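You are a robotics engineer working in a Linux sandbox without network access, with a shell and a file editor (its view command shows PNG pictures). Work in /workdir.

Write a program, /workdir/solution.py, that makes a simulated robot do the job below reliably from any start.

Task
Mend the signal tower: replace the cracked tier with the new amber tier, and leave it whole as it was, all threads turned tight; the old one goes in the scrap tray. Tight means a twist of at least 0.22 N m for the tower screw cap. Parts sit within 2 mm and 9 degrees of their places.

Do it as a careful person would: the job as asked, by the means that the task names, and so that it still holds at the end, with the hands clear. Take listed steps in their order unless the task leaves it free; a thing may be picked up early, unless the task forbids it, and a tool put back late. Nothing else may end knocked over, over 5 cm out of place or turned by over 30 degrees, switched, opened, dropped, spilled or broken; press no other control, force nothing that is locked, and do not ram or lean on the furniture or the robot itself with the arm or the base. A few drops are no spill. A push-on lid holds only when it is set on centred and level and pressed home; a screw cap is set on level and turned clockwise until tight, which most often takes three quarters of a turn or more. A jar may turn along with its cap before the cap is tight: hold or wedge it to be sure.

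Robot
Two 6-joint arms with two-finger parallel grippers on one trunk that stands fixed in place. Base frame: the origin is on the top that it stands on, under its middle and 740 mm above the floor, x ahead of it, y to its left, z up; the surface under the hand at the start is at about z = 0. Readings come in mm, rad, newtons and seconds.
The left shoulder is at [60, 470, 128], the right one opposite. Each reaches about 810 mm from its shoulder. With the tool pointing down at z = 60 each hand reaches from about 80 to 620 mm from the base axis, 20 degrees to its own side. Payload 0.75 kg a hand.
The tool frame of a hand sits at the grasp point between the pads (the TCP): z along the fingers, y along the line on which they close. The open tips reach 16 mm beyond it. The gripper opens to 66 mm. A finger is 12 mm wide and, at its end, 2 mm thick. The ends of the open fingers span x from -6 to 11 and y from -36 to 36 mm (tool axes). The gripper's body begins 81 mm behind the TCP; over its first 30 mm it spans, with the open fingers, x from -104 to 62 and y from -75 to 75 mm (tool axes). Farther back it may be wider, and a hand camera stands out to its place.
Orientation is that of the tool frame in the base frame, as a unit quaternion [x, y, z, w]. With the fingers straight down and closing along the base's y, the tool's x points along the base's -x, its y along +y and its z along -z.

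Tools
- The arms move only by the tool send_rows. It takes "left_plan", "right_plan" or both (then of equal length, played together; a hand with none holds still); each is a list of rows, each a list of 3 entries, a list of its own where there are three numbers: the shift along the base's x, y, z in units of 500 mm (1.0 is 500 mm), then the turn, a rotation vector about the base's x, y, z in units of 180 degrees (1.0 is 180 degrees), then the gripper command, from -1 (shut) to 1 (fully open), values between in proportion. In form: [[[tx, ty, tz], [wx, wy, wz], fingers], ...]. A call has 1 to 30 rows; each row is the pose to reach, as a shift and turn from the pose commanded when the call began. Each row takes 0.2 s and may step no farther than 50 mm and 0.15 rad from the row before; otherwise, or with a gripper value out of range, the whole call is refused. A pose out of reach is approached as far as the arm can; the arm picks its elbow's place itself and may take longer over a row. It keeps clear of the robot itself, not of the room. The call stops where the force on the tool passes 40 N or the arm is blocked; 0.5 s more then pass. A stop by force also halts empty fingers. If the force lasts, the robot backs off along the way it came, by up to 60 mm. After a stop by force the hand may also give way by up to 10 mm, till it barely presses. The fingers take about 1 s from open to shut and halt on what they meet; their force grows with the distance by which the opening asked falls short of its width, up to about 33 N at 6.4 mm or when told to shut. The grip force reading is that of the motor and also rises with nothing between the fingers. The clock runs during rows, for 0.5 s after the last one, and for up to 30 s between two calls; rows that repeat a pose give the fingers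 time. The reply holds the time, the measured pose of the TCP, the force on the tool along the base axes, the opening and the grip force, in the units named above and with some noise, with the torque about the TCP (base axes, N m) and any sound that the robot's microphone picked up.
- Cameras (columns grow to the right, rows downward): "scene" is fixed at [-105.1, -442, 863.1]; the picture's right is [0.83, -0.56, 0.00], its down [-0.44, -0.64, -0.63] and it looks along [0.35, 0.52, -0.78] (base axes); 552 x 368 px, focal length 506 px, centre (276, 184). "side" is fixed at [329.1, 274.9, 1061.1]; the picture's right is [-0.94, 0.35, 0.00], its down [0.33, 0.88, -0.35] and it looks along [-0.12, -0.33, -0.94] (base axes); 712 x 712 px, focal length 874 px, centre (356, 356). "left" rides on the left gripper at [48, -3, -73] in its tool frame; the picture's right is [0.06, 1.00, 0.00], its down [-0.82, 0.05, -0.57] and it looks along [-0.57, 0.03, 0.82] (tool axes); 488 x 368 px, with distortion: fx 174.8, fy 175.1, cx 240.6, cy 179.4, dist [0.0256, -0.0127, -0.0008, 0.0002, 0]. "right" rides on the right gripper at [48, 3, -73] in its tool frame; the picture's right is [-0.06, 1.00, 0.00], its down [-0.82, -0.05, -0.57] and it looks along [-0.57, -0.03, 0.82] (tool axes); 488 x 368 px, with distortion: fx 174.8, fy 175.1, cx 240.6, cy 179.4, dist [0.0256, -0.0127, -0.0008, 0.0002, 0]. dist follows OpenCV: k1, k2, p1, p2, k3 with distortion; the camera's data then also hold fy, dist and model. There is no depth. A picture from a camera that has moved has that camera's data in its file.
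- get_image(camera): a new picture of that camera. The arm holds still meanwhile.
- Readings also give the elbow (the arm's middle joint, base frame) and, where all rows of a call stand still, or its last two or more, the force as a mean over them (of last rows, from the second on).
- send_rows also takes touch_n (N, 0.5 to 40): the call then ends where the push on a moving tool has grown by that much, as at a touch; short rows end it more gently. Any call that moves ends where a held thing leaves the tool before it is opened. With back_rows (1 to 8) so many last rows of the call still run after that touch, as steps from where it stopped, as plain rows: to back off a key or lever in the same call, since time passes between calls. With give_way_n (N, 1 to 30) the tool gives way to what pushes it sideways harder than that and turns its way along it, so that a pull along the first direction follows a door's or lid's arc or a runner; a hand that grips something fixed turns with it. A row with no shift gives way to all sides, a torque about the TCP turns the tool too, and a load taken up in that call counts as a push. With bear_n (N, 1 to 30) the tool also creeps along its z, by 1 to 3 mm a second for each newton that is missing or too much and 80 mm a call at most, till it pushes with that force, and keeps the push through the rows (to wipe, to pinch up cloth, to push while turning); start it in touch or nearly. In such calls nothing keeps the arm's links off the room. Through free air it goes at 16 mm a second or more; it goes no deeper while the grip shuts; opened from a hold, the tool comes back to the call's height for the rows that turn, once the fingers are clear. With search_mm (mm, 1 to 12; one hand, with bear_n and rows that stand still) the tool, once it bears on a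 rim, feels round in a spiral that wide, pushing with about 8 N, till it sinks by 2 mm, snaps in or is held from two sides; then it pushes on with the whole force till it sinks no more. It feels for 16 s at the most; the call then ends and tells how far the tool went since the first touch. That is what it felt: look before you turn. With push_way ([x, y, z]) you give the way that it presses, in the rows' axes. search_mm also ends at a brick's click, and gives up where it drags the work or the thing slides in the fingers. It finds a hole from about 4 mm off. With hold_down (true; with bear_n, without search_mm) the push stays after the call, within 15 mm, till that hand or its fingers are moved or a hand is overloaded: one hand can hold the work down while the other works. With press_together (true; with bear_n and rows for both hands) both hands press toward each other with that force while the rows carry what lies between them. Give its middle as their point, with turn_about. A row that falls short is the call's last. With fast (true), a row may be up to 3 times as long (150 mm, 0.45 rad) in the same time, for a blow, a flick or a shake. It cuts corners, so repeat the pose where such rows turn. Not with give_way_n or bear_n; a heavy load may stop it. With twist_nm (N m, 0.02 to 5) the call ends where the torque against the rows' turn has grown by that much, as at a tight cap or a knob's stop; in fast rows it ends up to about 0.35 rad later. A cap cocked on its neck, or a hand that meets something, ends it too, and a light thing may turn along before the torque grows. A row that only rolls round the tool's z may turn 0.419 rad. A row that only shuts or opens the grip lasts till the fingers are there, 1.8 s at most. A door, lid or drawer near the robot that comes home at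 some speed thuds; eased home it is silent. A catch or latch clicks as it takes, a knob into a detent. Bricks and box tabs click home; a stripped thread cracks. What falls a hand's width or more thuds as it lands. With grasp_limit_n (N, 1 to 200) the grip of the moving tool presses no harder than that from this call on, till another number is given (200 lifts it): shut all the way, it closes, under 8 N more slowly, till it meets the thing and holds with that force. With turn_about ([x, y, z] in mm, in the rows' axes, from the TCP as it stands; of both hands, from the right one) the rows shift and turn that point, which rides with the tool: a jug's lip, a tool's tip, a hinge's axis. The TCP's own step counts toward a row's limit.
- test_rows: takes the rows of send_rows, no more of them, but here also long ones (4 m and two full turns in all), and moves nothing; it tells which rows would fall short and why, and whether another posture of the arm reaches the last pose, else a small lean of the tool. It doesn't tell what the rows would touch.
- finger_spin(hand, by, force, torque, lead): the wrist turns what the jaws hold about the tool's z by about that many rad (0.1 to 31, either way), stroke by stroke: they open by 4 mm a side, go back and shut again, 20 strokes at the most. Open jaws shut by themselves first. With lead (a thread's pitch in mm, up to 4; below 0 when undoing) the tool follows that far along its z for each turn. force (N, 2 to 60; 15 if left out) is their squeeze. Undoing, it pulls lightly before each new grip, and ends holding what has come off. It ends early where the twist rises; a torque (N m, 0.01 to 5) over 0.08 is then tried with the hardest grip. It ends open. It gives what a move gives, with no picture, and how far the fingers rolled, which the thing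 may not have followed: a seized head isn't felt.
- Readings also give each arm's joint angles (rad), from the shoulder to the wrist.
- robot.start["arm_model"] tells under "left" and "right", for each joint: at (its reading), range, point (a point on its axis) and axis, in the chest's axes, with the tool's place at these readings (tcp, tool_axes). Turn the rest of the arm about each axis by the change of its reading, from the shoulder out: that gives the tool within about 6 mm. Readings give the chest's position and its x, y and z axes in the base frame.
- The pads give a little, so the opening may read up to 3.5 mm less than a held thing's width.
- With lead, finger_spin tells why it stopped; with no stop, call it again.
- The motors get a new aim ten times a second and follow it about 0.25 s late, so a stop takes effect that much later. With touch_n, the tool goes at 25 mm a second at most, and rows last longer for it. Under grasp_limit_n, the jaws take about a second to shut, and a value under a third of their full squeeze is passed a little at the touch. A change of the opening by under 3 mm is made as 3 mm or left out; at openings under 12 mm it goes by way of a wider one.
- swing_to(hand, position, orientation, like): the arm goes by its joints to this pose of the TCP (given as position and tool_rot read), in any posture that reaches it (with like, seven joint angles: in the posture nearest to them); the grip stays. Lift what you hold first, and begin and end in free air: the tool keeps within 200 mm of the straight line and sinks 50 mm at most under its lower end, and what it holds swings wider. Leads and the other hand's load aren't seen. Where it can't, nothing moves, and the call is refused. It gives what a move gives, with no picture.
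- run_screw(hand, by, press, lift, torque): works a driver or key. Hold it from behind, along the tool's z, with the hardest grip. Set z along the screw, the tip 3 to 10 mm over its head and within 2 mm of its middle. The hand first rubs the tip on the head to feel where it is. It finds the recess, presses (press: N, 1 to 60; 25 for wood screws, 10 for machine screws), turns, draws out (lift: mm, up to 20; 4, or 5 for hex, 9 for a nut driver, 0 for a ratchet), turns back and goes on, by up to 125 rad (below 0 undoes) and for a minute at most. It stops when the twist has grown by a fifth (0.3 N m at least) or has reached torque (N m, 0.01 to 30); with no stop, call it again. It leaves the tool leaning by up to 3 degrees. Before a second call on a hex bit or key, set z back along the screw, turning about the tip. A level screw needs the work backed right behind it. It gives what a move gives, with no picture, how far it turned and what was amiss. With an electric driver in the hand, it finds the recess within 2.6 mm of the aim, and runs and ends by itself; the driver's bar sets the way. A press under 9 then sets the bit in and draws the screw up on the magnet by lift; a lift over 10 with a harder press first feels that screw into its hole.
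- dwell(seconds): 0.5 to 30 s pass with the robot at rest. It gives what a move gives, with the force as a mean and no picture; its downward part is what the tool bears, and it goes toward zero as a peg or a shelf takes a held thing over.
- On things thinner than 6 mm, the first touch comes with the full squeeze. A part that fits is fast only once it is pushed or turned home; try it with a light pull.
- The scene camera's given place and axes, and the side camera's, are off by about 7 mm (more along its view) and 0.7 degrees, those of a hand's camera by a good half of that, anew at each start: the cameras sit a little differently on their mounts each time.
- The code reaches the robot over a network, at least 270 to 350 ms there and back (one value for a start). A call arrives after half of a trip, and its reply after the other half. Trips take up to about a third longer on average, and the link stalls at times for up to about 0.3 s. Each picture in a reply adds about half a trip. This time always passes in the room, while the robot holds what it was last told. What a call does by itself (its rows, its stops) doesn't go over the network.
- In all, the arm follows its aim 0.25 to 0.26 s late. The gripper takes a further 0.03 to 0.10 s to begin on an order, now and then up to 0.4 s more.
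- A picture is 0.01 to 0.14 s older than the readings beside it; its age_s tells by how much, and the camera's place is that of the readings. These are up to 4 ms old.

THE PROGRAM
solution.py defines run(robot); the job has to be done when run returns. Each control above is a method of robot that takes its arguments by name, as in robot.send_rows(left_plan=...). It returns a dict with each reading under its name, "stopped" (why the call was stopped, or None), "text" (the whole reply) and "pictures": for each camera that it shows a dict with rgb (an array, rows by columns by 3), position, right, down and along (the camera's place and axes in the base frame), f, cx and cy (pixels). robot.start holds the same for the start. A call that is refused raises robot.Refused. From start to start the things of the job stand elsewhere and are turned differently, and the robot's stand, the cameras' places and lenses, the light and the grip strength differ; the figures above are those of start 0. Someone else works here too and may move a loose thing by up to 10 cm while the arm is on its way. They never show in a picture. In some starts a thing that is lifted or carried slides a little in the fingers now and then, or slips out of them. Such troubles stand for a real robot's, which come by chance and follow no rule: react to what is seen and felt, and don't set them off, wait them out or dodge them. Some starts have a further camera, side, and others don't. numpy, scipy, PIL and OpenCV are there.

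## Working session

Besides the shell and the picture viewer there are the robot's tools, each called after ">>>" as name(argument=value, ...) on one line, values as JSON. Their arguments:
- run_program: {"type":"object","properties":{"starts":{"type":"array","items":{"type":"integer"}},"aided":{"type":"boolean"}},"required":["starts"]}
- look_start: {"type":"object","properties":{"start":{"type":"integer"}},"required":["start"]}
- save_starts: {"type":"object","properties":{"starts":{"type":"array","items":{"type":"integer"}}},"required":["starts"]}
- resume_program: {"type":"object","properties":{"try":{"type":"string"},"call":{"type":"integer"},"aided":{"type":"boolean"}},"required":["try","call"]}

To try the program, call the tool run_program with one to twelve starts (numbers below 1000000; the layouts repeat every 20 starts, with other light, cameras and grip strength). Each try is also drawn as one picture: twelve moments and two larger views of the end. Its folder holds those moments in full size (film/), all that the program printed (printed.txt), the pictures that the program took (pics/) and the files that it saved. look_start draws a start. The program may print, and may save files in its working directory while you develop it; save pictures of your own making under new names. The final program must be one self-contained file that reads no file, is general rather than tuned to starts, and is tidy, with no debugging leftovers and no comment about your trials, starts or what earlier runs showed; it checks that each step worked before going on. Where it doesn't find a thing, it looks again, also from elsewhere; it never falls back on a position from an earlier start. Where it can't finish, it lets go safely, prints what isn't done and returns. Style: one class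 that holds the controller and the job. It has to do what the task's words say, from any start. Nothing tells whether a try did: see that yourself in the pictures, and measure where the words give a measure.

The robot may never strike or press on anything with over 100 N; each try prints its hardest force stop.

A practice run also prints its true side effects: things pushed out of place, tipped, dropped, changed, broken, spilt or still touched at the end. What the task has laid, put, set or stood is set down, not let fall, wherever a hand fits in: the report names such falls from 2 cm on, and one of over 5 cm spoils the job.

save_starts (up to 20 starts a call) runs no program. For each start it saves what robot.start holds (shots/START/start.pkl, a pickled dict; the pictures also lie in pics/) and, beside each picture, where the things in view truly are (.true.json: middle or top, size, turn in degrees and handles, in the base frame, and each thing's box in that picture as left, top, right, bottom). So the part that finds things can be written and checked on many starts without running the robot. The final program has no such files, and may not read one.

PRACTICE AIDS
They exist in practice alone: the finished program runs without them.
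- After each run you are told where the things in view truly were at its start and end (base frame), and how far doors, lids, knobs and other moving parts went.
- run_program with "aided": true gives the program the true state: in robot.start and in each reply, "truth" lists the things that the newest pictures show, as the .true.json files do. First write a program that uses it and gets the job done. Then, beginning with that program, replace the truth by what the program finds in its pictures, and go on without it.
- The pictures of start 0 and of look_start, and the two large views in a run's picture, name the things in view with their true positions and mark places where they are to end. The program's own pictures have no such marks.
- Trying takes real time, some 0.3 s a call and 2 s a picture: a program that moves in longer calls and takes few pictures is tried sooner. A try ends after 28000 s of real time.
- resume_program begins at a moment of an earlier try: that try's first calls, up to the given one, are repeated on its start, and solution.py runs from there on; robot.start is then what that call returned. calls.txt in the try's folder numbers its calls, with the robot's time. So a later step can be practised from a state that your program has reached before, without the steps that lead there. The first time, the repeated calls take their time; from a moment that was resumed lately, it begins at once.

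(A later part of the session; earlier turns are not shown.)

```bash
cd /workdir; wc -l dev/src/*.py; cat dev/src/a_head.py dev/src/b_kin.py dev/src/c_motion.py
```

```text
  185 dev/src/a_head.py
   99 dev/src/b_kin.py
  179 dev/src/c_motion.py
  332 dev/src/d_cam.py
  177 dev/src/e_find.py
  289 dev/src/f_plan.py
  316 dev/src/g_job.py
   18 dev/src/z_collect.py
 1595 total
"""Mend the signal tower: swap its cracked tier for the new amber one.

Lengths are in mm and angles in rad. A pose is a 4 x 4 matrix in the base frame.
A part's own frame lies in the middle of its foot, with z up and x toward its key.
Its tip counts quarter turns: 0 where it stands, 1 where it lies and 2 where it is upside down.
"""
import itertools
from types import SimpleNamespace

import cv2
import numpy as np
from scipy.optimize import least_squares
from scipy.spatial.transform import Rotation

HANDS = ("left", "right")
JOINTS = [0, 1, 3, 4, 5, 6]
UP = np.array([0.0, 0.0, 1.0])
DEG = np.pi / 180

# The kit.
RADIUS = 26.5
CAP_TOP = 24.9
HOLE = 3.2
PITCH = 40
FIRST_SEAT = 42
ROD_TOP = 177
RECESS = 22.1
KEY_TOP = 45.35
BAND = (9.5, 39.4)
BASE = (9.3, 48)
THREAD_PITCH = 1
THREAD_TURNS = 3
TIGHT = 0.22
PLATE = (48.7, 55.5, 8)
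LABEL = (32, 45.5, 26.6)
TRAY = (80, 60, 40)
TRAY_FLOOR = 4
HEIGHT = {"green": 46, "cracked": 46, "amber": 46, "red": 46, "cap": 18}
LEVEL = {"green": 0, "cracked": 1, "amber": 1, "red": 2, "cap": 3}
COLOUR = {"green": "green", "cracked": "amber", "amber": "amber", "red": "red", "cap": "white"}

# The hand and its way of working.
FINGER = np.array([[9.33, 0.03, 16], [-0.93, -0.11, 16], [12.54, 11.16, -4], [-12.48, 3.14, -14]])
HAND_POINTS = np.array([[x, side * y, z] for side in (1, -1) for x, y, z in (
    (-3, 36, 18), (9, 36, 18), (-12, 47, -10), (12, 47, -10), (0, 61, -30), (-20, 75, -50), (20, 75, -50),
    (-30, 77, -81), (0, 77, -81), (30, 77, -81), (-30, 50, -81), (30, 50, -81), (-45, 30, -81), (-65, 30, -81),
    (-90, 35, -81), (-110, 25, -81), (-110, 8, -81), (-110, 25, -100), (-110, 25, -120), (-110, 25, -140),
    (45, 20, -58), (70, 20, -58), (70, 0, -58), (70, 20, -76), (70, 20, -95),
    (40, 40, -150), (-40, 40, -150), (40, 40, -210), (-40, 40, -210))], float)
GRASP_HEIGHT = {"cracked": 34, "amber": 34, "red": 34, "cap": 23}
YAWS = np.arange(24) * 15 * DEG
LEANS = np.array([0, 12, 24, 36]) * DEG
SLANTS = np.array([-45, -24, 0, 24, 45]) * DEG
TRAVEL_HEIGHT = 238
EASY_STRETCH = 0.96
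MAX_STRETCH = 0.989
MAX_HEADING = 150 * DEG
MAX_BEND = 122 * DEG

# Mixes of red, green and blue that rise where an edge is crossed into that colour.
CONTRAST = {
    "red": (1, -1, 0), "amber": (1, 0, -1), "green": (-1, 1, 0), "blue": (0, 0, 1),
    "white": (0.33, 0.33, 0.33), "dark": (-0.5, -0.5, 0), "black": (-0.33, -0.33, -0.33),
}
TABLE_COLOUR = np.array([145, 130, 108], np.float32)

# The map of the table.
CELL = 4
GRID = np.stack(np.meshgrid(np.arange(-160, 641, CELL), np.arange(-560, 561, CELL), [0.0],
                            indexing="ij"), -1)[:, :, 0]


def turn(vector):
    """The rotation matrix of a rotation vector."""
    return Rotation.from_rotvec(vector).as_matrix()


def frame(position=(0, 0, 0), rotation=np.eye(3)):
    pose = np.eye(4)
    pose[:3, :3], pose[:3, 3] = rotation, position
    return pose


def upright(position, yaw):
    return frame(position, turn(yaw * UP))


def pointing_down(position, yaw, lean=0.0):
    """A tool pose whose camera looks toward yaw and whose fingers lean that way."""
    return frame(position, turn(yaw * UP) @ turn([0, np.pi - lean, 0]))


def resting(name, place, yaw, tip=0):
    """The pose of a part that rests with its middle over place, tipped toward yaw."""
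    rotation = turn(yaw * UP) @ turn([0, tip * np.pi / 2, 0])
    height = RADIUS if tip == 1 else HEIGHT[name] / 2
    return frame(place + height * UP - HEIGHT[name] / 2 * rotation[:, 2], rotation)


def rest_of(name, pose):
    """The place, yaw and tip of a part that rests at pose, or nearly so."""
    tip = round(np.arccos(np.clip(pose[2, 2], -1, 1)) / (np.pi / 2))
    height = RADIUS if tip == 1 else HEIGHT[name] / 2
    yaw = bearing(pose[:3, 2]) if tip == 1 else bearing(pose[:3, 1]) - np.pi / 2
    return carry(pose, HEIGHT[name] / 2 * UP) - height * UP, yaw, tip


def moved(pose, shift, rotation=(0, 0, 0)):
    """The pose shifted, and turned about its own origin, along the base axes."""
    return frame(pose[:3, 3] + shift, turn(rotation) @ pose[:3, :3])


def at_height(pose, z):
    return moved(pose, (z - pose[2, 3]) * UP)


def gap(goal, pose):
    """The shift and the rotation vector that take pose to goal."""
    rotation = Rotation.from_matrix(goal[:3, :3] @ pose[:3, :3].T).as_rotvec()
    return np.r_[goal[:3, 3] - pose[:3, 3], rotation]


def carry(pose, points):
    return points @ pose[:3, :3].T + pose[:3, 3]


def unit(vectors):
    return vectors / (np.linalg.norm(vectors, axis=-1, keepdims=True) + 1e-12)


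def swing(a, b):
    """The shortest rotation vector from direction a to direction b."""
    axis = np.cross(unit(a), unit(b))
    return unit(axis) * np.arctan2(np.linalg.norm(axis), unit(a) @ unit(b))


def wrap(angle):
    return (angle + np.pi) % (2 * np.pi) - np.pi


def bearing(vectors):
    return np.arctan2(vectors[..., 1], vectors[..., 0])


def circle(radius, z, angles):
    angles = np.asarray(angles, float)
    return np.stack([radius * np.cos(angles), radius * np.sin(angles), z + 0 * angles], -1)


def ramp(values, low, high):
    return np.clip((values - low) / (high - low), 0, 1)


def arc_edge(radius, z, angles, outward, upward, contrast):
    """Edge points, a row each: place, tangent, the way into the colour and its contrast mix."""
    radial = circle(1, 0, angles)
    return np.c_[circle(radius, z, angles), np.cross(UP, radial), outward * radial + upward * UP,
                 np.tile(CONTRAST[contrast], (len(radial), 1))]


def line_edge(a, b, inward, count, contrast):
    a, b = np.array(a, float), np.array(b, float)
    share = (np.arange(count)[:, None] + 0.5) / count
    return np.c_[a + share * (b - a), np.tile(np.r_[unit(b - a), inward, CONTRAST[contrast]], (count, 1))]


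class TowerMender:
    """The controller of both arms, their eyes and the job."""

    def __init__(self, robot):
        self.robot = robot
        self.state = robot.start
        self.arms = {name: self.make_arm(name) for name in HANDS}
        self.fixed_cameras = {name: None for name in robot.start["pictures"] if name not in HANDS}
        self.gains = {}
        self.tower = None
        self.stack = ["green", "cracked", "red", "cap"]
        self.tray = None
        self.poses = {}
        self.views = []
        self.bare = None
        self.false_leads = []
        self.attempt = np.eye(4)
        self.failed_grasps = []

    # ------------------------------------------------------------------ kinematics

    def make_arm(self, name):
        model = self.state["arm_model"][name]
        chest = np.array(self.state["chest position"], float)
        points = np.array(model["point"])[JOINTS] + chest
        axes = unit(np.array(model["axis"])[JOINTS])
        twists = np.zeros((6, 4, 4))
        twists[:, :3, :3] = np.cross(np.eye(3), axes[:, None])
        twists[:, :3, 3] = np.cross(points, axes)
        rotation = Rotation.from_matrix(np.array(model["tool_axes"]).T).as_matrix()
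        home = frame(model["tcp"] + chest, rotation)
        shoulder, elbow, wrist = points[[1, 2, 4]]
        return SimpleNamespace(
            name=name, side=np.sign(shoulder[1]), at=np.array(model["at"])[JOINTS], home=home,
            points=points, axes=axes, twists=twists, shoulder=shoulder,
            upper_arm=np.linalg.norm(elbow - shoulder), forearm=np.linalg.norm(wrist - elbow),
            hand_length=np.linalg.norm(home[:3, 3] - wrist),
            errors=np.zeros(12), offsets=np.zeros(6), given_mount=None, rough_mount=None, mount=None, sightings=[],
            lag_rising=np.radians([-0.1, 0.1, 0.05, -0.1, -0.15, -0.3]),
            lag_falling=np.radians([0.12, 2.15, 0.7, 0.15, 0.25, 0.3]),
            command=None, parked=False, fingers=1.0, held=None, grip=None, rest=None, drag=0.0)

    @staticmethod
    def chain(arm, joints):
        """The motions of the base and of each link, away from the model's posture."""
        angles = (joints - arm.at)[:, None, None]
        steps = np.eye(4) + np.sin(angles) * arm.twists + (1 - np.cos(angles)) * arm.twists @ arm.twists
        return np.array(list(itertools.accumulate(steps, np.matmul)))

    def forward(self, arm, joints):
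        return self.chain(arm, joints)[-1] @ arm.home

    def jacobian(self, arm, joints):
        links = self.chain(arm, joints)
        axes = np.einsum("jab,jb->ja", links[:, :3, :3], arm.axes)
        points = np.einsum("jab,jb->ja", links[:, :3, :3], arm.points) + links[:, :3, 3]
        return np.c_[np.cross(axes, (links[-1] @ arm.home)[:3, 3] - points), axes].T

    def inverse(self, arm, pose, joints):
        """The joint angles near the given ones that put the tool at pose."""
        scale = np.array([1, 1, 1, 200, 200, 200])
        for _ in range(40):
            jacobian = self.jacobian(arm, joints) * scale[:, None]
            error = gap(pose, self.forward(arm, joints)) * scale
            step = np.linalg.solve(jacobian.T @ jacobian + 25 * np.eye(6), jacobian.T @ error)
            joints = joints + step / max(1, np.abs(step).max() / 0.3)
            if np.abs(step).max() < 1e-5:
                break
        return joints

    def reading(self, arm, what):
        return np.array(self.state[f"{arm.name}_{what}"], float)

    def read_pose(self, arm):
        return frame(self.reading(arm, "position"), Rotation.from_quat(self.reading(arm, "tool_rot")).as_matrix())

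    def joints(self, arm, pose=None):
        """The joint readings that go with a pose as the motors read it."""
        pose = self.read_pose(arm) if pose is None else pose
        return self.inverse(arm, pose, self.reading(arm, "joint angles")[JOINTS])

    def tool(self, arm):
        """Where the tool truly is."""
        return self.forward(arm, self.joints(arm) + arm.offsets)

    @staticmethod
    def wrist(arm, poses):
        """The wrist's place, seen from the shoulder."""
        return poses[..., :3, 3] - arm.hand_length * poses[..., :3, 2] - arm.shoulder

    def stretch(self, arm, poses):
        return np.linalg.norm(self.wrist(arm, poses), axis=-1) / (arm.upper_arm + arm.forearm)

    def forearm_way(self, arm, poses):
        """The direction from the elbow to the wrist."""
        wrist = self.wrist(arm, poses)
        way, distance = unit(wrist), np.linalg.norm(wrist, axis=-1, keepdims=True)
        cosine = np.clip((distance ** 2 + arm.forearm ** 2 - arm.upper_arm ** 2) / (2 * distance * arm.forearm), -1, 1)
        return cosine * way - np.sqrt(1 - cosine ** 2) * unit(UP - way * way[..., 2:])

    def bend(self, arm, poses):
        """The angle between the forearm and the fingers."""
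        return np.arccos(np.clip(np.sum(self.forearm_way(arm, poses) * poses[..., :3, 2], -1), -1, 1))

    def heading(self, arm, poses):
        """How far the hand is rolled from the middle of its range, anticlockwise from above."""
        x, y, _ = np.moveaxis(np.einsum("...a,...ab->...b", self.forearm_way(arm, poses), poses[..., :3, :3]), -1, 0)
        return np.arctan2(-y, -x)

    def within_reach(self, arm, pose, limit=MAX_STRETCH):
        """The pose, leaned about the TCP as far as the arm needs to reach it."""
        axis = unit(np.cross(pose[:3, 3] - arm.shoulder, UP))
        for _ in range(320):
            if self.stretch(arm, pose) <= limit and self.bend(arm, pose) <= MAX_BEND:
                return pose
            pose = moved(pose, 0, axis * 0.25 * DEG)
        raise RuntimeError(f"a place is beyond the reach of the {arm.name} arm")

    # ------------------------------------------------------------------ motion

    def send(self, arm, poses, **options):
        """Play poses, given as the motors read them. Tells why the robot stopped, if it did."""
        self.views = []
        for first in range(0, len(poses), 30):
            batch = poses[first:first + 30]
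            steps = [gap(pose, arm.command) for pose in batch]
            rows = [[(step[:3] / 500).tolist(), (step[3:] / np.pi).tolist(), arm.fingers] for step in steps]
            self.state = self.robot.send_rows(**{f"{arm.name}_plan": rows}, **options)
            arm.command, reply = batch[-1], self.state["text"]
            stopped = self.state["stopped"] or ("a pose is out of reach" if "out of reach" in reply else None)
            if stopped or "search_mm" in options:
                lag = (arm.lag_rising + arm.lag_falling) / 2
                arm.command = self.read_pose(arm)
                self.anchor(arm, self.forward(arm, self.joints(arm) - lag))
                return stopped
        return None

    def anchor(self, arm, pose):
        """Go by the joints to a pose, which makes the commanded pose known again."""
        like = np.zeros(7)
        like[JOINTS] = self.joints(arm)
        self.state = self.robot.swing_to(
            hand=arm.name, position=pose[:3, 3].tolist(), like=like.tolist(),
            orientation=Rotation.from_matrix(pose[:3, :3]).as_quat().tolist())
        arm.command = pose

    def lag(self, arm):
        return self.joints(arm) - self.joints(arm, arm.command)

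    def line(self, arm, start, goal, stride):
        """Poses along a straight line, rolling the way that the wrist's range allows."""
        shift = goal[:3, 3] - start[:3, 3]
        tilt = swing(start[:3, 2], goal[:3, 2])
        roll = bearing(((turn(tilt) @ start[:3, :3]).T @ goal[:3, :3])[:, 0])
        yaws = [self.heading(arm, pose) + bearing(self.wrist(arm, pose)) for pose in (start, goal)]
        roll += 2 * np.pi * np.round((yaws[0] - yaws[1] - roll) / (2 * np.pi))
        count = int(max(np.linalg.norm(shift) / stride, np.hypot(np.linalg.norm(tilt), roll) / 0.1)) + 1
        return [self.within_reach(arm, moved(start @ upright((0, 0, 0), roll * t), shift * t, tilt * t))
                for t in np.arange(1, count + 1) / count]

    def commands(self, arm, poses):
        """Commands for true poses, each joint ahead by the lag that friction gives it; and its last run."""
        joints, run, commands = self.joints(arm), np.zeros(6), []
        lag = np.clip(self.lag(arm), arm.lag_rising - 0.7 * DEG, arm.lag_falling + 0.7 * DEG)
        for pose in poses:
            step = self.inverse(arm, pose, joints + arm.offsets) - arm.offsets - joints
            run = np.where(step * run > 0, run + step, step)
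            lag = np.where(step > 0, np.maximum(lag - 8 * step, np.minimum(arm.lag_rising, lag)),
                           np.minimum(lag - 8 * step, np.maximum(arm.lag_falling, lag)))
            joints = joints + step
            commands.append(self.forward(arm, joints - lag))
        return commands, run

    def play(self, arm, commands, rests=1):
        """Play commands and rest at the last. A stop, or the loss of the held part, is an error."""
        stopped = self.send(arm, self.spaced(arm, commands) + commands[-1:] * rests)
        if arm.held and (self.reading(arm, "grip_width") < 44 or "left the tool" in (stopped or "")):
            lost, arm.held = arm.held, None
            self.poses[lost] = upright(self.tool(arm)[:3, 3] * [1, 1, 0], 0)
            raise RuntimeError(f"the {lost} part slipped out of the fingers")
        if stopped:
            raise RuntimeError(f"the {arm.name} arm was stopped: {stopped}")

    @staticmethod
    def spaced(arm, commands):
        """The commands, with rows put in where a step would be too long for the robot."""
        rows = []
        for before, after in zip([arm.command] + commands, commands):
            step = gap(after, before)
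            count = int(max(np.linalg.norm(step[:3]) / 45, np.linalg.norm(step[3:]) / 0.14)) + 1
            rows += [moved(before, step[:3] * i / count, step[3:] * i / count) for i in range(1, count + 1)]
        return rows

    def move(self, arm, goal, stride=25, free=True):
        """Go straight to a pose. A move through free air also teaches the joints' lag."""
        for _ in range(3):
            poses = self.line(arm, self.tool(arm), goal, stride)
            commands, run = self.commands(arm, poses)
            stretched = self.stretch(arm, poses[-1]) > EASY_STRETCH + 0.001
            self.play(arm, commands, 5 if stretched else 1)
            if np.linalg.norm(gap(poses[-1], self.tool(arm))[:3]) < 12:
                break
        else:
            raise RuntimeError(f"the {arm.name} arm fell short of its aim")
        if free and not stretched:
            lag, limit = self.lag(arm), 0.3 * DEG
            arm.lag_rising += (run > 0.02) * np.clip(0.5 * (lag - arm.lag_rising), -limit, limit)
            arm.lag_falling += (run < -0.02) * np.clip(0.5 * (lag - arm.lag_falling), -limit, limit)

    def aloft(self, arm, pose):
        """The pose at the height for travelling, leaned so that the arm need not stretch."""
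        return self.within_reach(arm, at_height(pose, max(pose[2, 3], TRAVEL_HEIGHT)), EASY_STRETCH)

    def rise(self, arm):
        """Go up to the height for travelling; straight at first, where the held part is on the rod."""
        if arm.held:
            part = self.tool(arm) @ arm.grip
            if np.linalg.norm(part[:2, 3] - self.tower[:2, 3]) < 15 and part[2, 3] < ROD_TOP:
                self.move(arm, self.holding(arm, at_height(part, ROD_TOP + 6)), 8, free=False)
        if self.tool(arm)[2, 3] < TRAVEL_HEIGHT - 8:
            self.move(arm, self.aloft(arm, self.tool(arm)))

    def travel(self, arm, goal):
        """Go up, across above everything, and down to a pose."""
        for other in self.arms.values():
            if other is not arm and not other.parked:
                self.park(other)
        arm.parked = False
        self.rise(arm)
        above = self.aloft(arm, goal)
        self.move(arm, above)
        if not np.allclose(above, goal):
            self.move(arm, goal)

    def park(self, arm):
        """Stand aside, looking at the tower."""
        place = np.array([230, arm.side * 340, 330])
        aim = np.array([230, 0, 0]) if self.tower is None else self.tower[:3, 3]
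        pose = pointing_down(place, bearing(aim - place), 22 * DEG)
        if arm.command is not None:
            self.rise(arm)
            self.move(arm, pose)
        self.anchor(arm, self.forward(arm, self.inverse(arm, pose, self.joints(arm)) - arm.offsets))
        arm.parked = True

    def push(self, arm):
        return self.reading(arm, "contact_force")[2]

    def feel(self, arm, goal, force=6):
        """Go up or down to a pose in short steps, till something resists. Tells how far is left."""
        here = self.tool(arm)
        way = np.sign(goal[2, 3] - here[2, 3])
        poses = self.line(arm, here, goal, 2)
        drag = np.clip(arm.drag, 1, 9) if way < 0 else 6
        for pose, command in zip(poses, self.commands(arm, poses)[0]):
            self.play(arm, [command], 5 if self.stretch(arm, pose) > EASY_STRETCH else 2)
            behind, resistance = way * (pose[2, 3] - self.tool(arm)[2, 3]), -way * self.push(arm) - drag
            if behind > 6 or (behind > 0.5 and resistance > force) or resistance > 2 * force:
                break
        return way * (goal[2, 3] - self.tool(arm)[2, 3])

    def settle(self, arm, goal, tolerance=(0.5, 0.5, 1.2, 0.009, 0.009, 0.015)):
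        """Home in on a pose by the few joints whose smallest sure steps help most."""
        goal, tolerance = self.within_reach(arm, goal), np.array(tolerance)
        least = np.radians([0.15, 0.3, 0.25, 0.25, 0.25, 0.3])
        scatter = np.radians([0.05, 0.1, 0.08, 0.08, 0.08, 0.15])
        stretched = self.stretch(arm, goal) > EASY_STRETCH
        rising, falling = (lag.copy() if stretched else lag for lag in (arm.lag_rising, arm.lag_falling))
        miss = gap(goal, self.tool(arm))
        if np.linalg.norm(miss[:3]) > 5 or np.linalg.norm(miss[3:]) > 0.04:
            self.move(arm, goal)
        for _ in range(8):
            joints, error = self.joints(arm), gap(goal, self.tool(arm)) / tolerance
            jacobian = self.jacobian(arm, joints + arm.offsets) / tolerance[:, None]
            best, step = error @ error, None
            if best < 2:
                return
            for used in np.array(list(itertools.product([True, False], repeat=6))[:-1]):
                wanted = np.zeros(6)
                wanted[used] = np.linalg.lstsq(jacobian[:, used], error, rcond=None)[0]
                trial = np.sign(wanted) * np.maximum(np.abs(wanted), least)
                cost = np.sum((error - jacobian @ trial) ** 2) + np.sum((jacobian * scatter)[:, used] ** 2)
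                if cost < best:
                    best, step = cost, trial
            if step is None:
                return
            lag = np.select([step > 0, step < 0], [rising, falling], (rising + falling) / 2)
            self.play(arm, [self.forward(arm, joints + step - lag)], 5 if stretched else 1)
            made, nudge = self.joints(arm) - joints, least if stretched else least / 2
            change = np.where(np.abs(made) < least / 4, -np.sign(step) * nudge, 0.3 * (made - step))
            rising += (step > 0) * np.clip(change, -least, least)
            falling += (step < 0) * np.clip(change, -least, least)

    def grip(self, arm, fingers):
        arm.fingers = fingers
        self.send(arm, [arm.command] * 2)
```

```bash
cd /workdir; cat dev/src/d_cam.py
```

```text
    # ------------------------------------------------------------------ cameras

    def look(self, camera, picture=None):
        """A view: the picture, balanced on the table's colour, with the camera's best known pose."""
        if picture is None:
            picture = self.robot.get_image(camera=camera)["pictures"][camera]
        axes = Rotation.from_matrix(np.array([picture[key] for key in ("right", "down", "along")]).T)
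        view = SimpleNamespace(
            camera=camera, pose=frame(picture["position"], axes.as_matrix()),
            image=cv2.GaussianBlur(picture["rgb"].astype(np.float32), (0, 0), 0.6),
            open=np.ones(picture["rgb"].shape[:2], np.float32),
            focal=np.array([picture["f"], picture.get("fy", picture["f"])]),
            centre=np.array([picture["cx"], picture["cy"]]) - 0.5,
            distortion=picture.get("dist", np.zeros(5)), maps={})
        if camera in HANDS:
            self.mount_view(self.arms[camera], view)
        elif self.fixed_cameras[camera] is not None:
            view.pose = self.fixed_cameras[camera]
        if camera not in self.gains:
            self.gains[camera] = TABLE_COLOUR / self.table_colour(view)
        view.image *= self.gains[camera]
        if camera in HANDS and self.arms[camera].held:
            self.check_held(self.arms[camera], view)
        return view

    def mount_view(self, arm, view):
        """Place a hand's view by the calibrated arm, and blank its fingers."""
        width = self.reading(arm, "grip_width")
        fingers = [(FINGER + [0, width / 2, 0]) * [1, side, 1] for side in (1, -1)]
        if arm.given_mount is None:
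            arm.given_mount = np.linalg.inv(self.read_pose(arm)) @ view.pose
        view.joints = self.joints(arm, view.pose @ np.linalg.inv(arm.given_mount))
        if arm.mount is None:
            arm.mount = arm.rough_mount = self.find_mount(arm, view, fingers)
        view.pose = arm.mount
        for near, far, near_root, far_root in fingers:
            outline = self.project(view, np.array([near, far, near_root, far_root]))
            rays = outline[:2] + 600 * unit(outline[2:] - outline[:2])
            self.blank(view, np.r_[outline[:2], rays, [[rays[0, 0], rays[1, 1]]]])
        view.pose = self.forward(arm, view.joints + arm.offsets) @ arm.mount

    def find_mount(self, arm, view, fingers):
        """Where the camera truly sits on the hand, told by the fingertips in its picture."""
        edges = []
        for corners in fingers:
            for a, b, start, end in ((0, 1, 0.2, 0.8), (0, 2, 0.1, 1), (1, 3, 0.1, 1)):
                a, b = corners[a], corners[b]
                edges.append(line_edge(a + start * (b - a), a + end * (b - a),
                                       unit(corners.mean(0) - (a + b) / 2), 9, "black"))
        edges = np.vstack(edges)
        view.pose = arm.given_mount
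        shifts = np.mgrid[-12:13, -12:13, -21:22:1.5].reshape(3, -1).T @ view.pose[:3, :3].T
        fit = self.register(view, lambda eye: edges, np.eye(4), [20, 20, 20, 1e-5, 1e-5, 1e-5], shifts, (3, 2))
        return np.linalg.inv(fit.pose) @ view.pose if fit.quality > 0.5 else view.pose

    def table_colour(self, view):
        ground = GRID[(np.abs(GRID[..., 0] - 200) < 200) & (np.abs(GRID[..., 1]) < 400)]
        pixels = self.project(view, ground)
        colours = self.sample(view.image, pixels)[self.sample(view.open, pixels) > 0.99]
        brightness = colours.sum(1)
        low, high = np.percentile(brightness, [45, 85])
        return np.median(colours[(brightness >= low) & (brightness <= high)], axis=0)

    @staticmethod
    def project(view, points):
        local = (points - view.pose[:3, 3]) @ view.pose[:3, :3]
        depth = np.maximum(local[..., 2], 1e-3)
        x, y = local[..., 0] / depth, local[..., 1] / depth
        r2 = np.minimum(x * x + y * y, 4)
        k1, k2, p1, p2, k3 = view.distortion
        radial = 1 + r2 * (k1 + r2 * (k2 + r2 * k3))
        bent = np.stack([x * radial + 2 * p1 * x * y + p2 * (r2 + 2 * x * x),
                         y * radial + 2 * p2 * x * y + p1 * (r2 + 2 * y * y)], -1)
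        return np.clip(bent * view.focal + view.centre, -2000, 2000)

    @staticmethod
    def sample(image, pixels):
        """The image's values at pixels of any shape; zero outside it."""
        flat = pixels.reshape(-1, 2).astype(np.float32)
        padded = np.resize(flat, (len(flat) // 1024 + 1, 1024, 2))
        values = cv2.remap(image, padded, None, cv2.INTER_LINEAR).reshape(-1, *image.shape[2:])
        return values[:len(flat)].reshape(pixels.shape[:-1] + image.shape[2:])

    @staticmethod
    def blank(view, pixels):
        """Leave what lies within these pixels out of account."""
        hull = cv2.convexHull(np.round(pixels).astype(np.int32))
        cv2.fillConvexPoly(view.open, hull, 0)
        cv2.polylines(view.open, [hull], True, 0, 7)

    # ------------------------------------------------------------------ fitting edges

    def edge_pixels(self, view, pose, edges):
        """Where edges lie in the picture, with their tangents and their normals into the colour."""
        pixels, ahead, inside = (self.project(view, carry(pose, edges[:, :3] + 0.2 * step))
                                 for step in (0, edges[:, 3:6], edges[:, 6:9]))
        tangents = unit(ahead - pixels)
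        normals = tangents[:, ::-1] * [-1, 1]
        return pixels, tangents, normals * np.sign(np.sum((inside - pixels) * normals, 1, keepdims=True))

    def edge_scores(self, view, pose, edges, shifts):
        """How well the edges lie on the picture's, for each shift of the pose."""
        smooth = cv2.GaussianBlur(view.image, (0, 0), 1.2)
        normals = self.edge_pixels(view, pose, edges)[2]
        pixels = self.project(view, carry(pose, edges[:, :3]) + shifts[:, None])
        rise = self.sample(smooth, pixels + normals) - self.sample(smooth, pixels - normals)
        rise = np.clip(np.sum(rise * edges[:, 9:], -1), -4, 14) * (self.sample(view.open, pixels) > 0.99)
        return rise.mean(1)

    def find_edges(self, view, pose, edges, reach):
        """For each edge point: the step found within reach pixels, its normal and its weight."""
        pixels, tangents, normals = self.edge_pixels(view, pose, edges)
        across = np.arange(-reach - 1, reach + 1.01, 0.25)
        strips = (pixels[:, None, None] + normals[:, None, None] * across[:, None, None]
                  + tangents[:, None, None] * np.array([[-1], [0], [1]]))
        profile = np.einsum("nslc,nc->ns", self.sample(view.image, strips), edges[:, 9:]) / 3
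        rise, across = profile[:, 8:] - profile[:, :-8], across[4:-4]
        peaks = (rise[:, 2:-2] >= rise[:, 1:-3]) & (rise[:, 2:-2] >= rise[:, 3:-1])
        merit = rise[:, 2:-2] * peaks * np.exp(-0.5 * (across[2:-2] / reach) ** 2)
        index, rows = np.argmax(merit, 1) + 2, np.arange(len(edges))
        before, peak, after = (rise[rows, index + k] for k in (-2, 0, 2))
        fraction = np.clip(0.5 * (before - after) / np.minimum(before - 2 * peak + after, -1e-6), -1, 1)
        found = pixels + normals * (across[index] + 0.5 * fraction)[:, None]
        seen = self.sample(view.open, strips).min((1, 2)) > 0.99
        return found, normals, seen * (merit.max(1) > 6) * np.minimum(1, peak / 20), seen

    def register(self, view, outline, guess, spread, shifts, reaches=(5, 3, 2, 2)):
        """Fit the pose of a thing whose outline(eye) gives its edges as seen from eye.

        spread tells how far the guess may be off along and about the base axes.
        The fit starts from the likeliest of the shifts, and from others if that one ends badly.
        """
        def edges_at(pose):
            return outline(carry(np.linalg.inv(pose), view.pose[:3, 3]))

        def misses(step, edges, found, normals, weights):
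            pixels = self.project(view, carry(moved(guess, step[:3], step[3:]), edges[:, :3]))
            return np.r_[np.sum((pixels - found) * normals, 1) * weights, 0.6 * step / spread]

        def refine(step):
            for reach in reaches:
                pose = moved(guess, step[:3], step[3:])
                edges = edges_at(pose)
                found, normals, weights, seen = self.find_edges(view, pose, edges, reach)
                result = least_squares(misses, step, args=(edges, found, normals, weights), x_scale="jac",
                                       loss=self.forgiving_loss, f_scale=reach / 4, max_nfev=25)
                step = result.x
            good = (weights > 0) & (np.abs(result.fun[:-6]) < 0.8 * weights)
            return SimpleNamespace(
                pose=moved(guess, step[:3], step[3:]), quality=good.sum() / max(seen.sum(), 0.3 * len(seen)),
                covariance=0.6 ** 2 * np.linalg.inv(result.jac.T @ result.jac))

        scores, fits = self.edge_scores(view, guess, edges_at(guess), shifts), []
        while len(fits) < 3 and not any(fit.quality > 0.7 for fit in fits):
            shift = shifts[np.argmax(scores)]
            scores[np.linalg.norm(shifts - shift, axis=1) < 3.5] = -np.inf
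            fits.append(refine(np.r_[shift, 0, 0, 0]))
        return max(fits, key=lambda fit: fit.quality)

    @staticmethod
    def forgiving_loss(squares):
        """Cauchy's loss for the edges, and plain squares for the six terms of the prior."""
        loss = np.array([np.log1p(squares), 1 / (1 + squares), np.zeros(len(squares))])
        loss[0, -6:], loss[1, -6:] = squares[-6:], 1
        return loss

    @staticmethod
    def facing(eye):
        """The bearing of eye from a part's axis, and half the arc of the side that it sees."""
        return bearing(eye), np.arccos(min(1, (RADIUS + 0.5) / np.hypot(eye[0], eye[1])))

    def cap_edges(self, eye, foot=0):
        """The cap's outline: the far edge of an end that faces the eye, else its near edge."""
        middle, half = self.facing(eye)
        near = middle + half * np.linspace(-0.85, 0.85, 17)
        far = middle + np.pi + (np.pi - half - 0.1) * np.linspace(-1, 1, 49)
        edges = []
        for radius, z, inward in ((RADIUS, foot, 1), (CAP_TOP, foot + HEIGHT["cap"], -1)):
            if inward * (z - eye[2]) > 0:
                edges.append(arc_edge(radius, z, far, -1, 0, "blue"))
            elif half > 0.3:
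                edges.append(arc_edge(RADIUS, z, near, 0, inward, "blue"))
        if abs(eye[2] - foot) < 0.7 * np.hypot(eye[0], eye[1]):
            for radial in circle(1, 0, [middle - half, middle + half]):
                flank = RADIUS * radial + foot * UP
                edges.append(line_edge(flank + 2 * UP, flank + 14 * UP, -radial, 4, "blue"))
        return edges

    def band_edges(self, name, eye, foot=0):
        """The edges of a tier's coloured band."""
        middle, half = self.facing(eye)
        if half < 0.3:
            return []
        near, colour = middle + half * np.linspace(-0.85, 0.85, 17), COLOUR[name]
        edges = [arc_edge(RADIUS, foot + BAND[0], near, 0, 1, colour),
                 arc_edge(RADIUS, foot + BAND[1], near, 0, -1, colour)]
        for radial in circle(1, 0, [middle - half, middle + half]):
            flank = (RADIUS + 0.5) * radial + foot * UP
            edges.append(line_edge(flank + 13 * UP, flank + 37 * UP, -radial, 5, colour))
        return edges

    def end_edges(self, name, eye, foot=0):
        """The far edge of the end of a tier that faces the eye; at its top, the recess's near edge too."""
        middle, half = self.facing(eye)
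        far, top = middle + np.pi + (np.pi - half - 0.1) * np.linspace(-1, 1, 25), foot + HEIGHT[name]
        if eye[2] > top:
            return [arc_edge(RECESS, top, middle + np.linspace(-1.2, 1.2, 21), 1, 0, "white"),
                    arc_edge(RADIUS, top, far, -1, 0, "dark")]
        return [arc_edge(RADIUS, foot + HEIGHT[name] - PITCH, far, -1, 0, "dark")] if half < 0.8 else []

    def part_outline(self, name):
        """The edges of a part seen from close by, where a tier's top also shows its hole and all its rim."""
        def outline(eye):
            if name == "cap":
                return np.vstack(self.cap_edges(eye))
            edges = self.band_edges(name, eye)
            if eye[2] > HEIGHT[name] + 0.25 * np.hypot(eye[0], eye[1]):
                edges += self.end_edges(name, eye)
                edges.append(arc_edge(RECESS, HEIGHT[name], bearing(-eye) + np.linspace(-1, 1, 13), 1, 0, "white"))
                if name not in self.stack:
                    edges.append(arc_edge(HOLE, BAND[1], YAWS[::2], -1, 0, COLOUR[name]))
            elif eye[2] < 0:
                edges += self.end_edges(name, eye)
            return np.vstack(edges)
        return outline

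    def tower_outline(self, eye):
        """The edges of the plate, its label, the white base and the stack."""
        x, y, z = PLATE
        inner, outer, half_length = LABEL
        plate = [line_edge((inner, -24, z), (inner, 24, z), (1, 0, 0), 10, "white"),
                 line_edge((outer, -24, z), (outer, 24, z), (-1, 0, 0), 10, "white")]
        for side in (1, -1):
            low_x, low_y = z * (side * eye[0] < x), z * (side * eye[1] < y)
            plate += [line_edge((side * x, -46, low_x), (side * x, 46, low_x), (-side, 0, 0), 16, "dark"),
                      line_edge((-39, side * y, low_y), (39, side * y, low_y), (0, -side, 0), 14, "dark"),
                      line_edge((inner + 2, side * half_length, z), (outer - 2, side * half_length, z),
                                (0, -side, 0), 3, "white")]
        plate = np.vstack(plate)
        sight = plate[:, None, :3] + np.linspace(0, 1, 200)[:, None] * (eye - plate[:, None, :3])
        behind = (np.hypot(sight[..., 0], sight[..., 1]) < RADIUS + 3) & (sight[..., 2] < self.stack_top() + 2)
        edges = [plate[~behind.any(1)]]
        middle, half = self.facing(eye)
        if half > 0.3:
            angles = middle + half * np.linspace(-0.85, 0.85, 17)
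            edges += [arc_edge(RADIUS, z, angles, 0, way, "white") for z, way in zip(BASE, (1, -1))]
        for name in self.stack:
            if name != "cap":
                edges += self.band_edges(name, eye, self.seat(name))
        top, foot = self.stack[-1], self.seat(self.stack[-1])
        return np.vstack(edges + (self.cap_edges(eye, foot) if top == "cap" else self.end_edges(top, eye, foot)))

    @staticmethod
    def seat(name):
        """The height of a part's foot on the rod. A tier's foot reaches into the tier below."""
        return FIRST_SEAT + PITCH * LEVEL[name] + (HEIGHT["green"] - PITCH if name == "cap" else 0)

    def stack_top(self):
        return self.seat(self.stack[-1]) + HEIGHT[self.stack[-1]]

    def key_yaw(self, view, pose):
        """How far a tier's brass key lies from the x axis of pose; None where no key shows."""
        angles = np.arange(360) * DEG
        pixels = self.project(view, carry(pose, np.array([circle(r, KEY_TOP, angles) for r in (15, 17, 19)])))
        red, yellow, light = (self.sample(tint, pixels) for tint in self.tints(view))
        brass = (ramp(yellow, 0, 0.5) * np.exp(light)).mean(0)
        window = np.arange(-14, 15)
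        sums = brass[(np.arange(360)[:, None] + window[7:-7]) % 360].mean(1)
        if sums.max() < 0.08:
            return None
        around = np.argmax(sums) + window
        return np.average(around, weights=ramp(brass[around % 360] / sums.max(), 0.2, 0.7)) * DEG

    def looks_right(self, view, name, pose):
        """Whether a part fitted at pose has its colour, and shows the camera the end that it should.

        A tier's top has a black recess and a key, and the cap's foot has a hole.
        """
        eye = carry(np.linalg.inv(pose), view.pose[:3, 3]) - HEIGHT[name] / 2 * UP
        middle, half = self.facing(eye)
        band = self.project(view, carry(pose @ upright((0, 0, 0), middle), self.band(0)))
        if name != "cap" and half > 0.9 and self.sample(self.colour_map(view, COLOUR[name]), band).mean() < 0.3:
            return False
        if abs(eye[2]) - HEIGHT[name] / 2 < 0.25 * np.hypot(eye[0], eye[1]):
            return True
        radii = np.arange(8) if name == "cap" else np.arange(8, 14)
        points = np.array([circle(radius, HEIGHT[name] * (eye[2] > 0), YAWS) for radius in radii])
        light = self.sample(self.tints(view)[2], self.project(view, carry(pose, points)))
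        if name == "cap":
            return (np.median(light) - light.min() < 0.5) == (eye[2] > 0)
        if eye[2] > 0:
            return np.median(light) < -1.1 or self.key_yaw(view, pose) is not None
        return np.median(light) > -1.1

    def fit_loose(self, view, name):
        """Fit a part near its noted place, whether it stands, is upside down or lies."""
        place, yaw, _ = rest_of(name, self.poses[name])
        outline, fits = self.part_outline(name), []
        shifts = np.mgrid[-21:22:1.5, -21:22:1.5, -4:5:4].reshape(3, -1).T

        def promise(turned):
            pose = resting(name, place, yaw + turned, 1)
            edges = outline(carry(np.linalg.inv(pose), view.pose[:3, 3]))
            return self.edge_scores(view, pose, edges, shifts[1::3]).max()

        for tip, about in ((0, 0), (2, 0), (1, 0), (1, np.pi)):
            turned = max(about + np.arange(-90, 90, 10) * DEG, key=promise) if tip == 1 else 0
            spread = [15, 15, 2.5, 0.7 * DEG, 0.7 * DEG, 10 * DEG if tip == 1 else 1e-4]
            fits.append(self.register(view, outline, resting(name, place, yaw + turned, tip), spread, shifts))
            if not self.looks_right(view, name, fits[-1].pose):
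                fits[-1].quality /= 2
            if fits[-1].quality > 0.75:
                break
        return max(fits, key=lambda fit: fit.quality)

    def check_held(self, arm, view):
        """Measure how a part that is held from above sits in the fingers; blank any held part in the view."""
        name, camera, unblanked = arm.held, view.pose, view.open
        view.pose, view.open, view.grip_seen = arm.mount, np.ones_like(view.open), False
        eye = carry(np.linalg.inv(arm.grip), arm.mount[:3, 3]) - HEIGHT[name] * UP
        if arm.rest is None:
            shifts = np.mgrid[-8:9, -2:3, -8:15].reshape(3, -1).T * 1.0
            spread = [3, 1.5, 4, 0.7 * DEG, 3 * DEG, 0.7 * DEG]
            fit = self.register(view, self.part_outline(name), arm.grip, spread, shifts)
            key = 0 if name == "cap" or unit(eye)[2] < np.cos(56 * DEG) else self.key_yaw(view, fit.pose)
            view.grip_seen = fit.quality > 0.52 and key is not None
            if view.grip_seen:
                arm.grip = fit.pose @ upright((0, 0, 0), key)
        view.open, hull = unblanked, np.vstack([circle(RADIUS + 1, z, YAWS) for z in (0, HEIGHT[name])])
        self.blank(view, self.project(view, carry(arm.grip, hull)))
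        view.pose = camera
```

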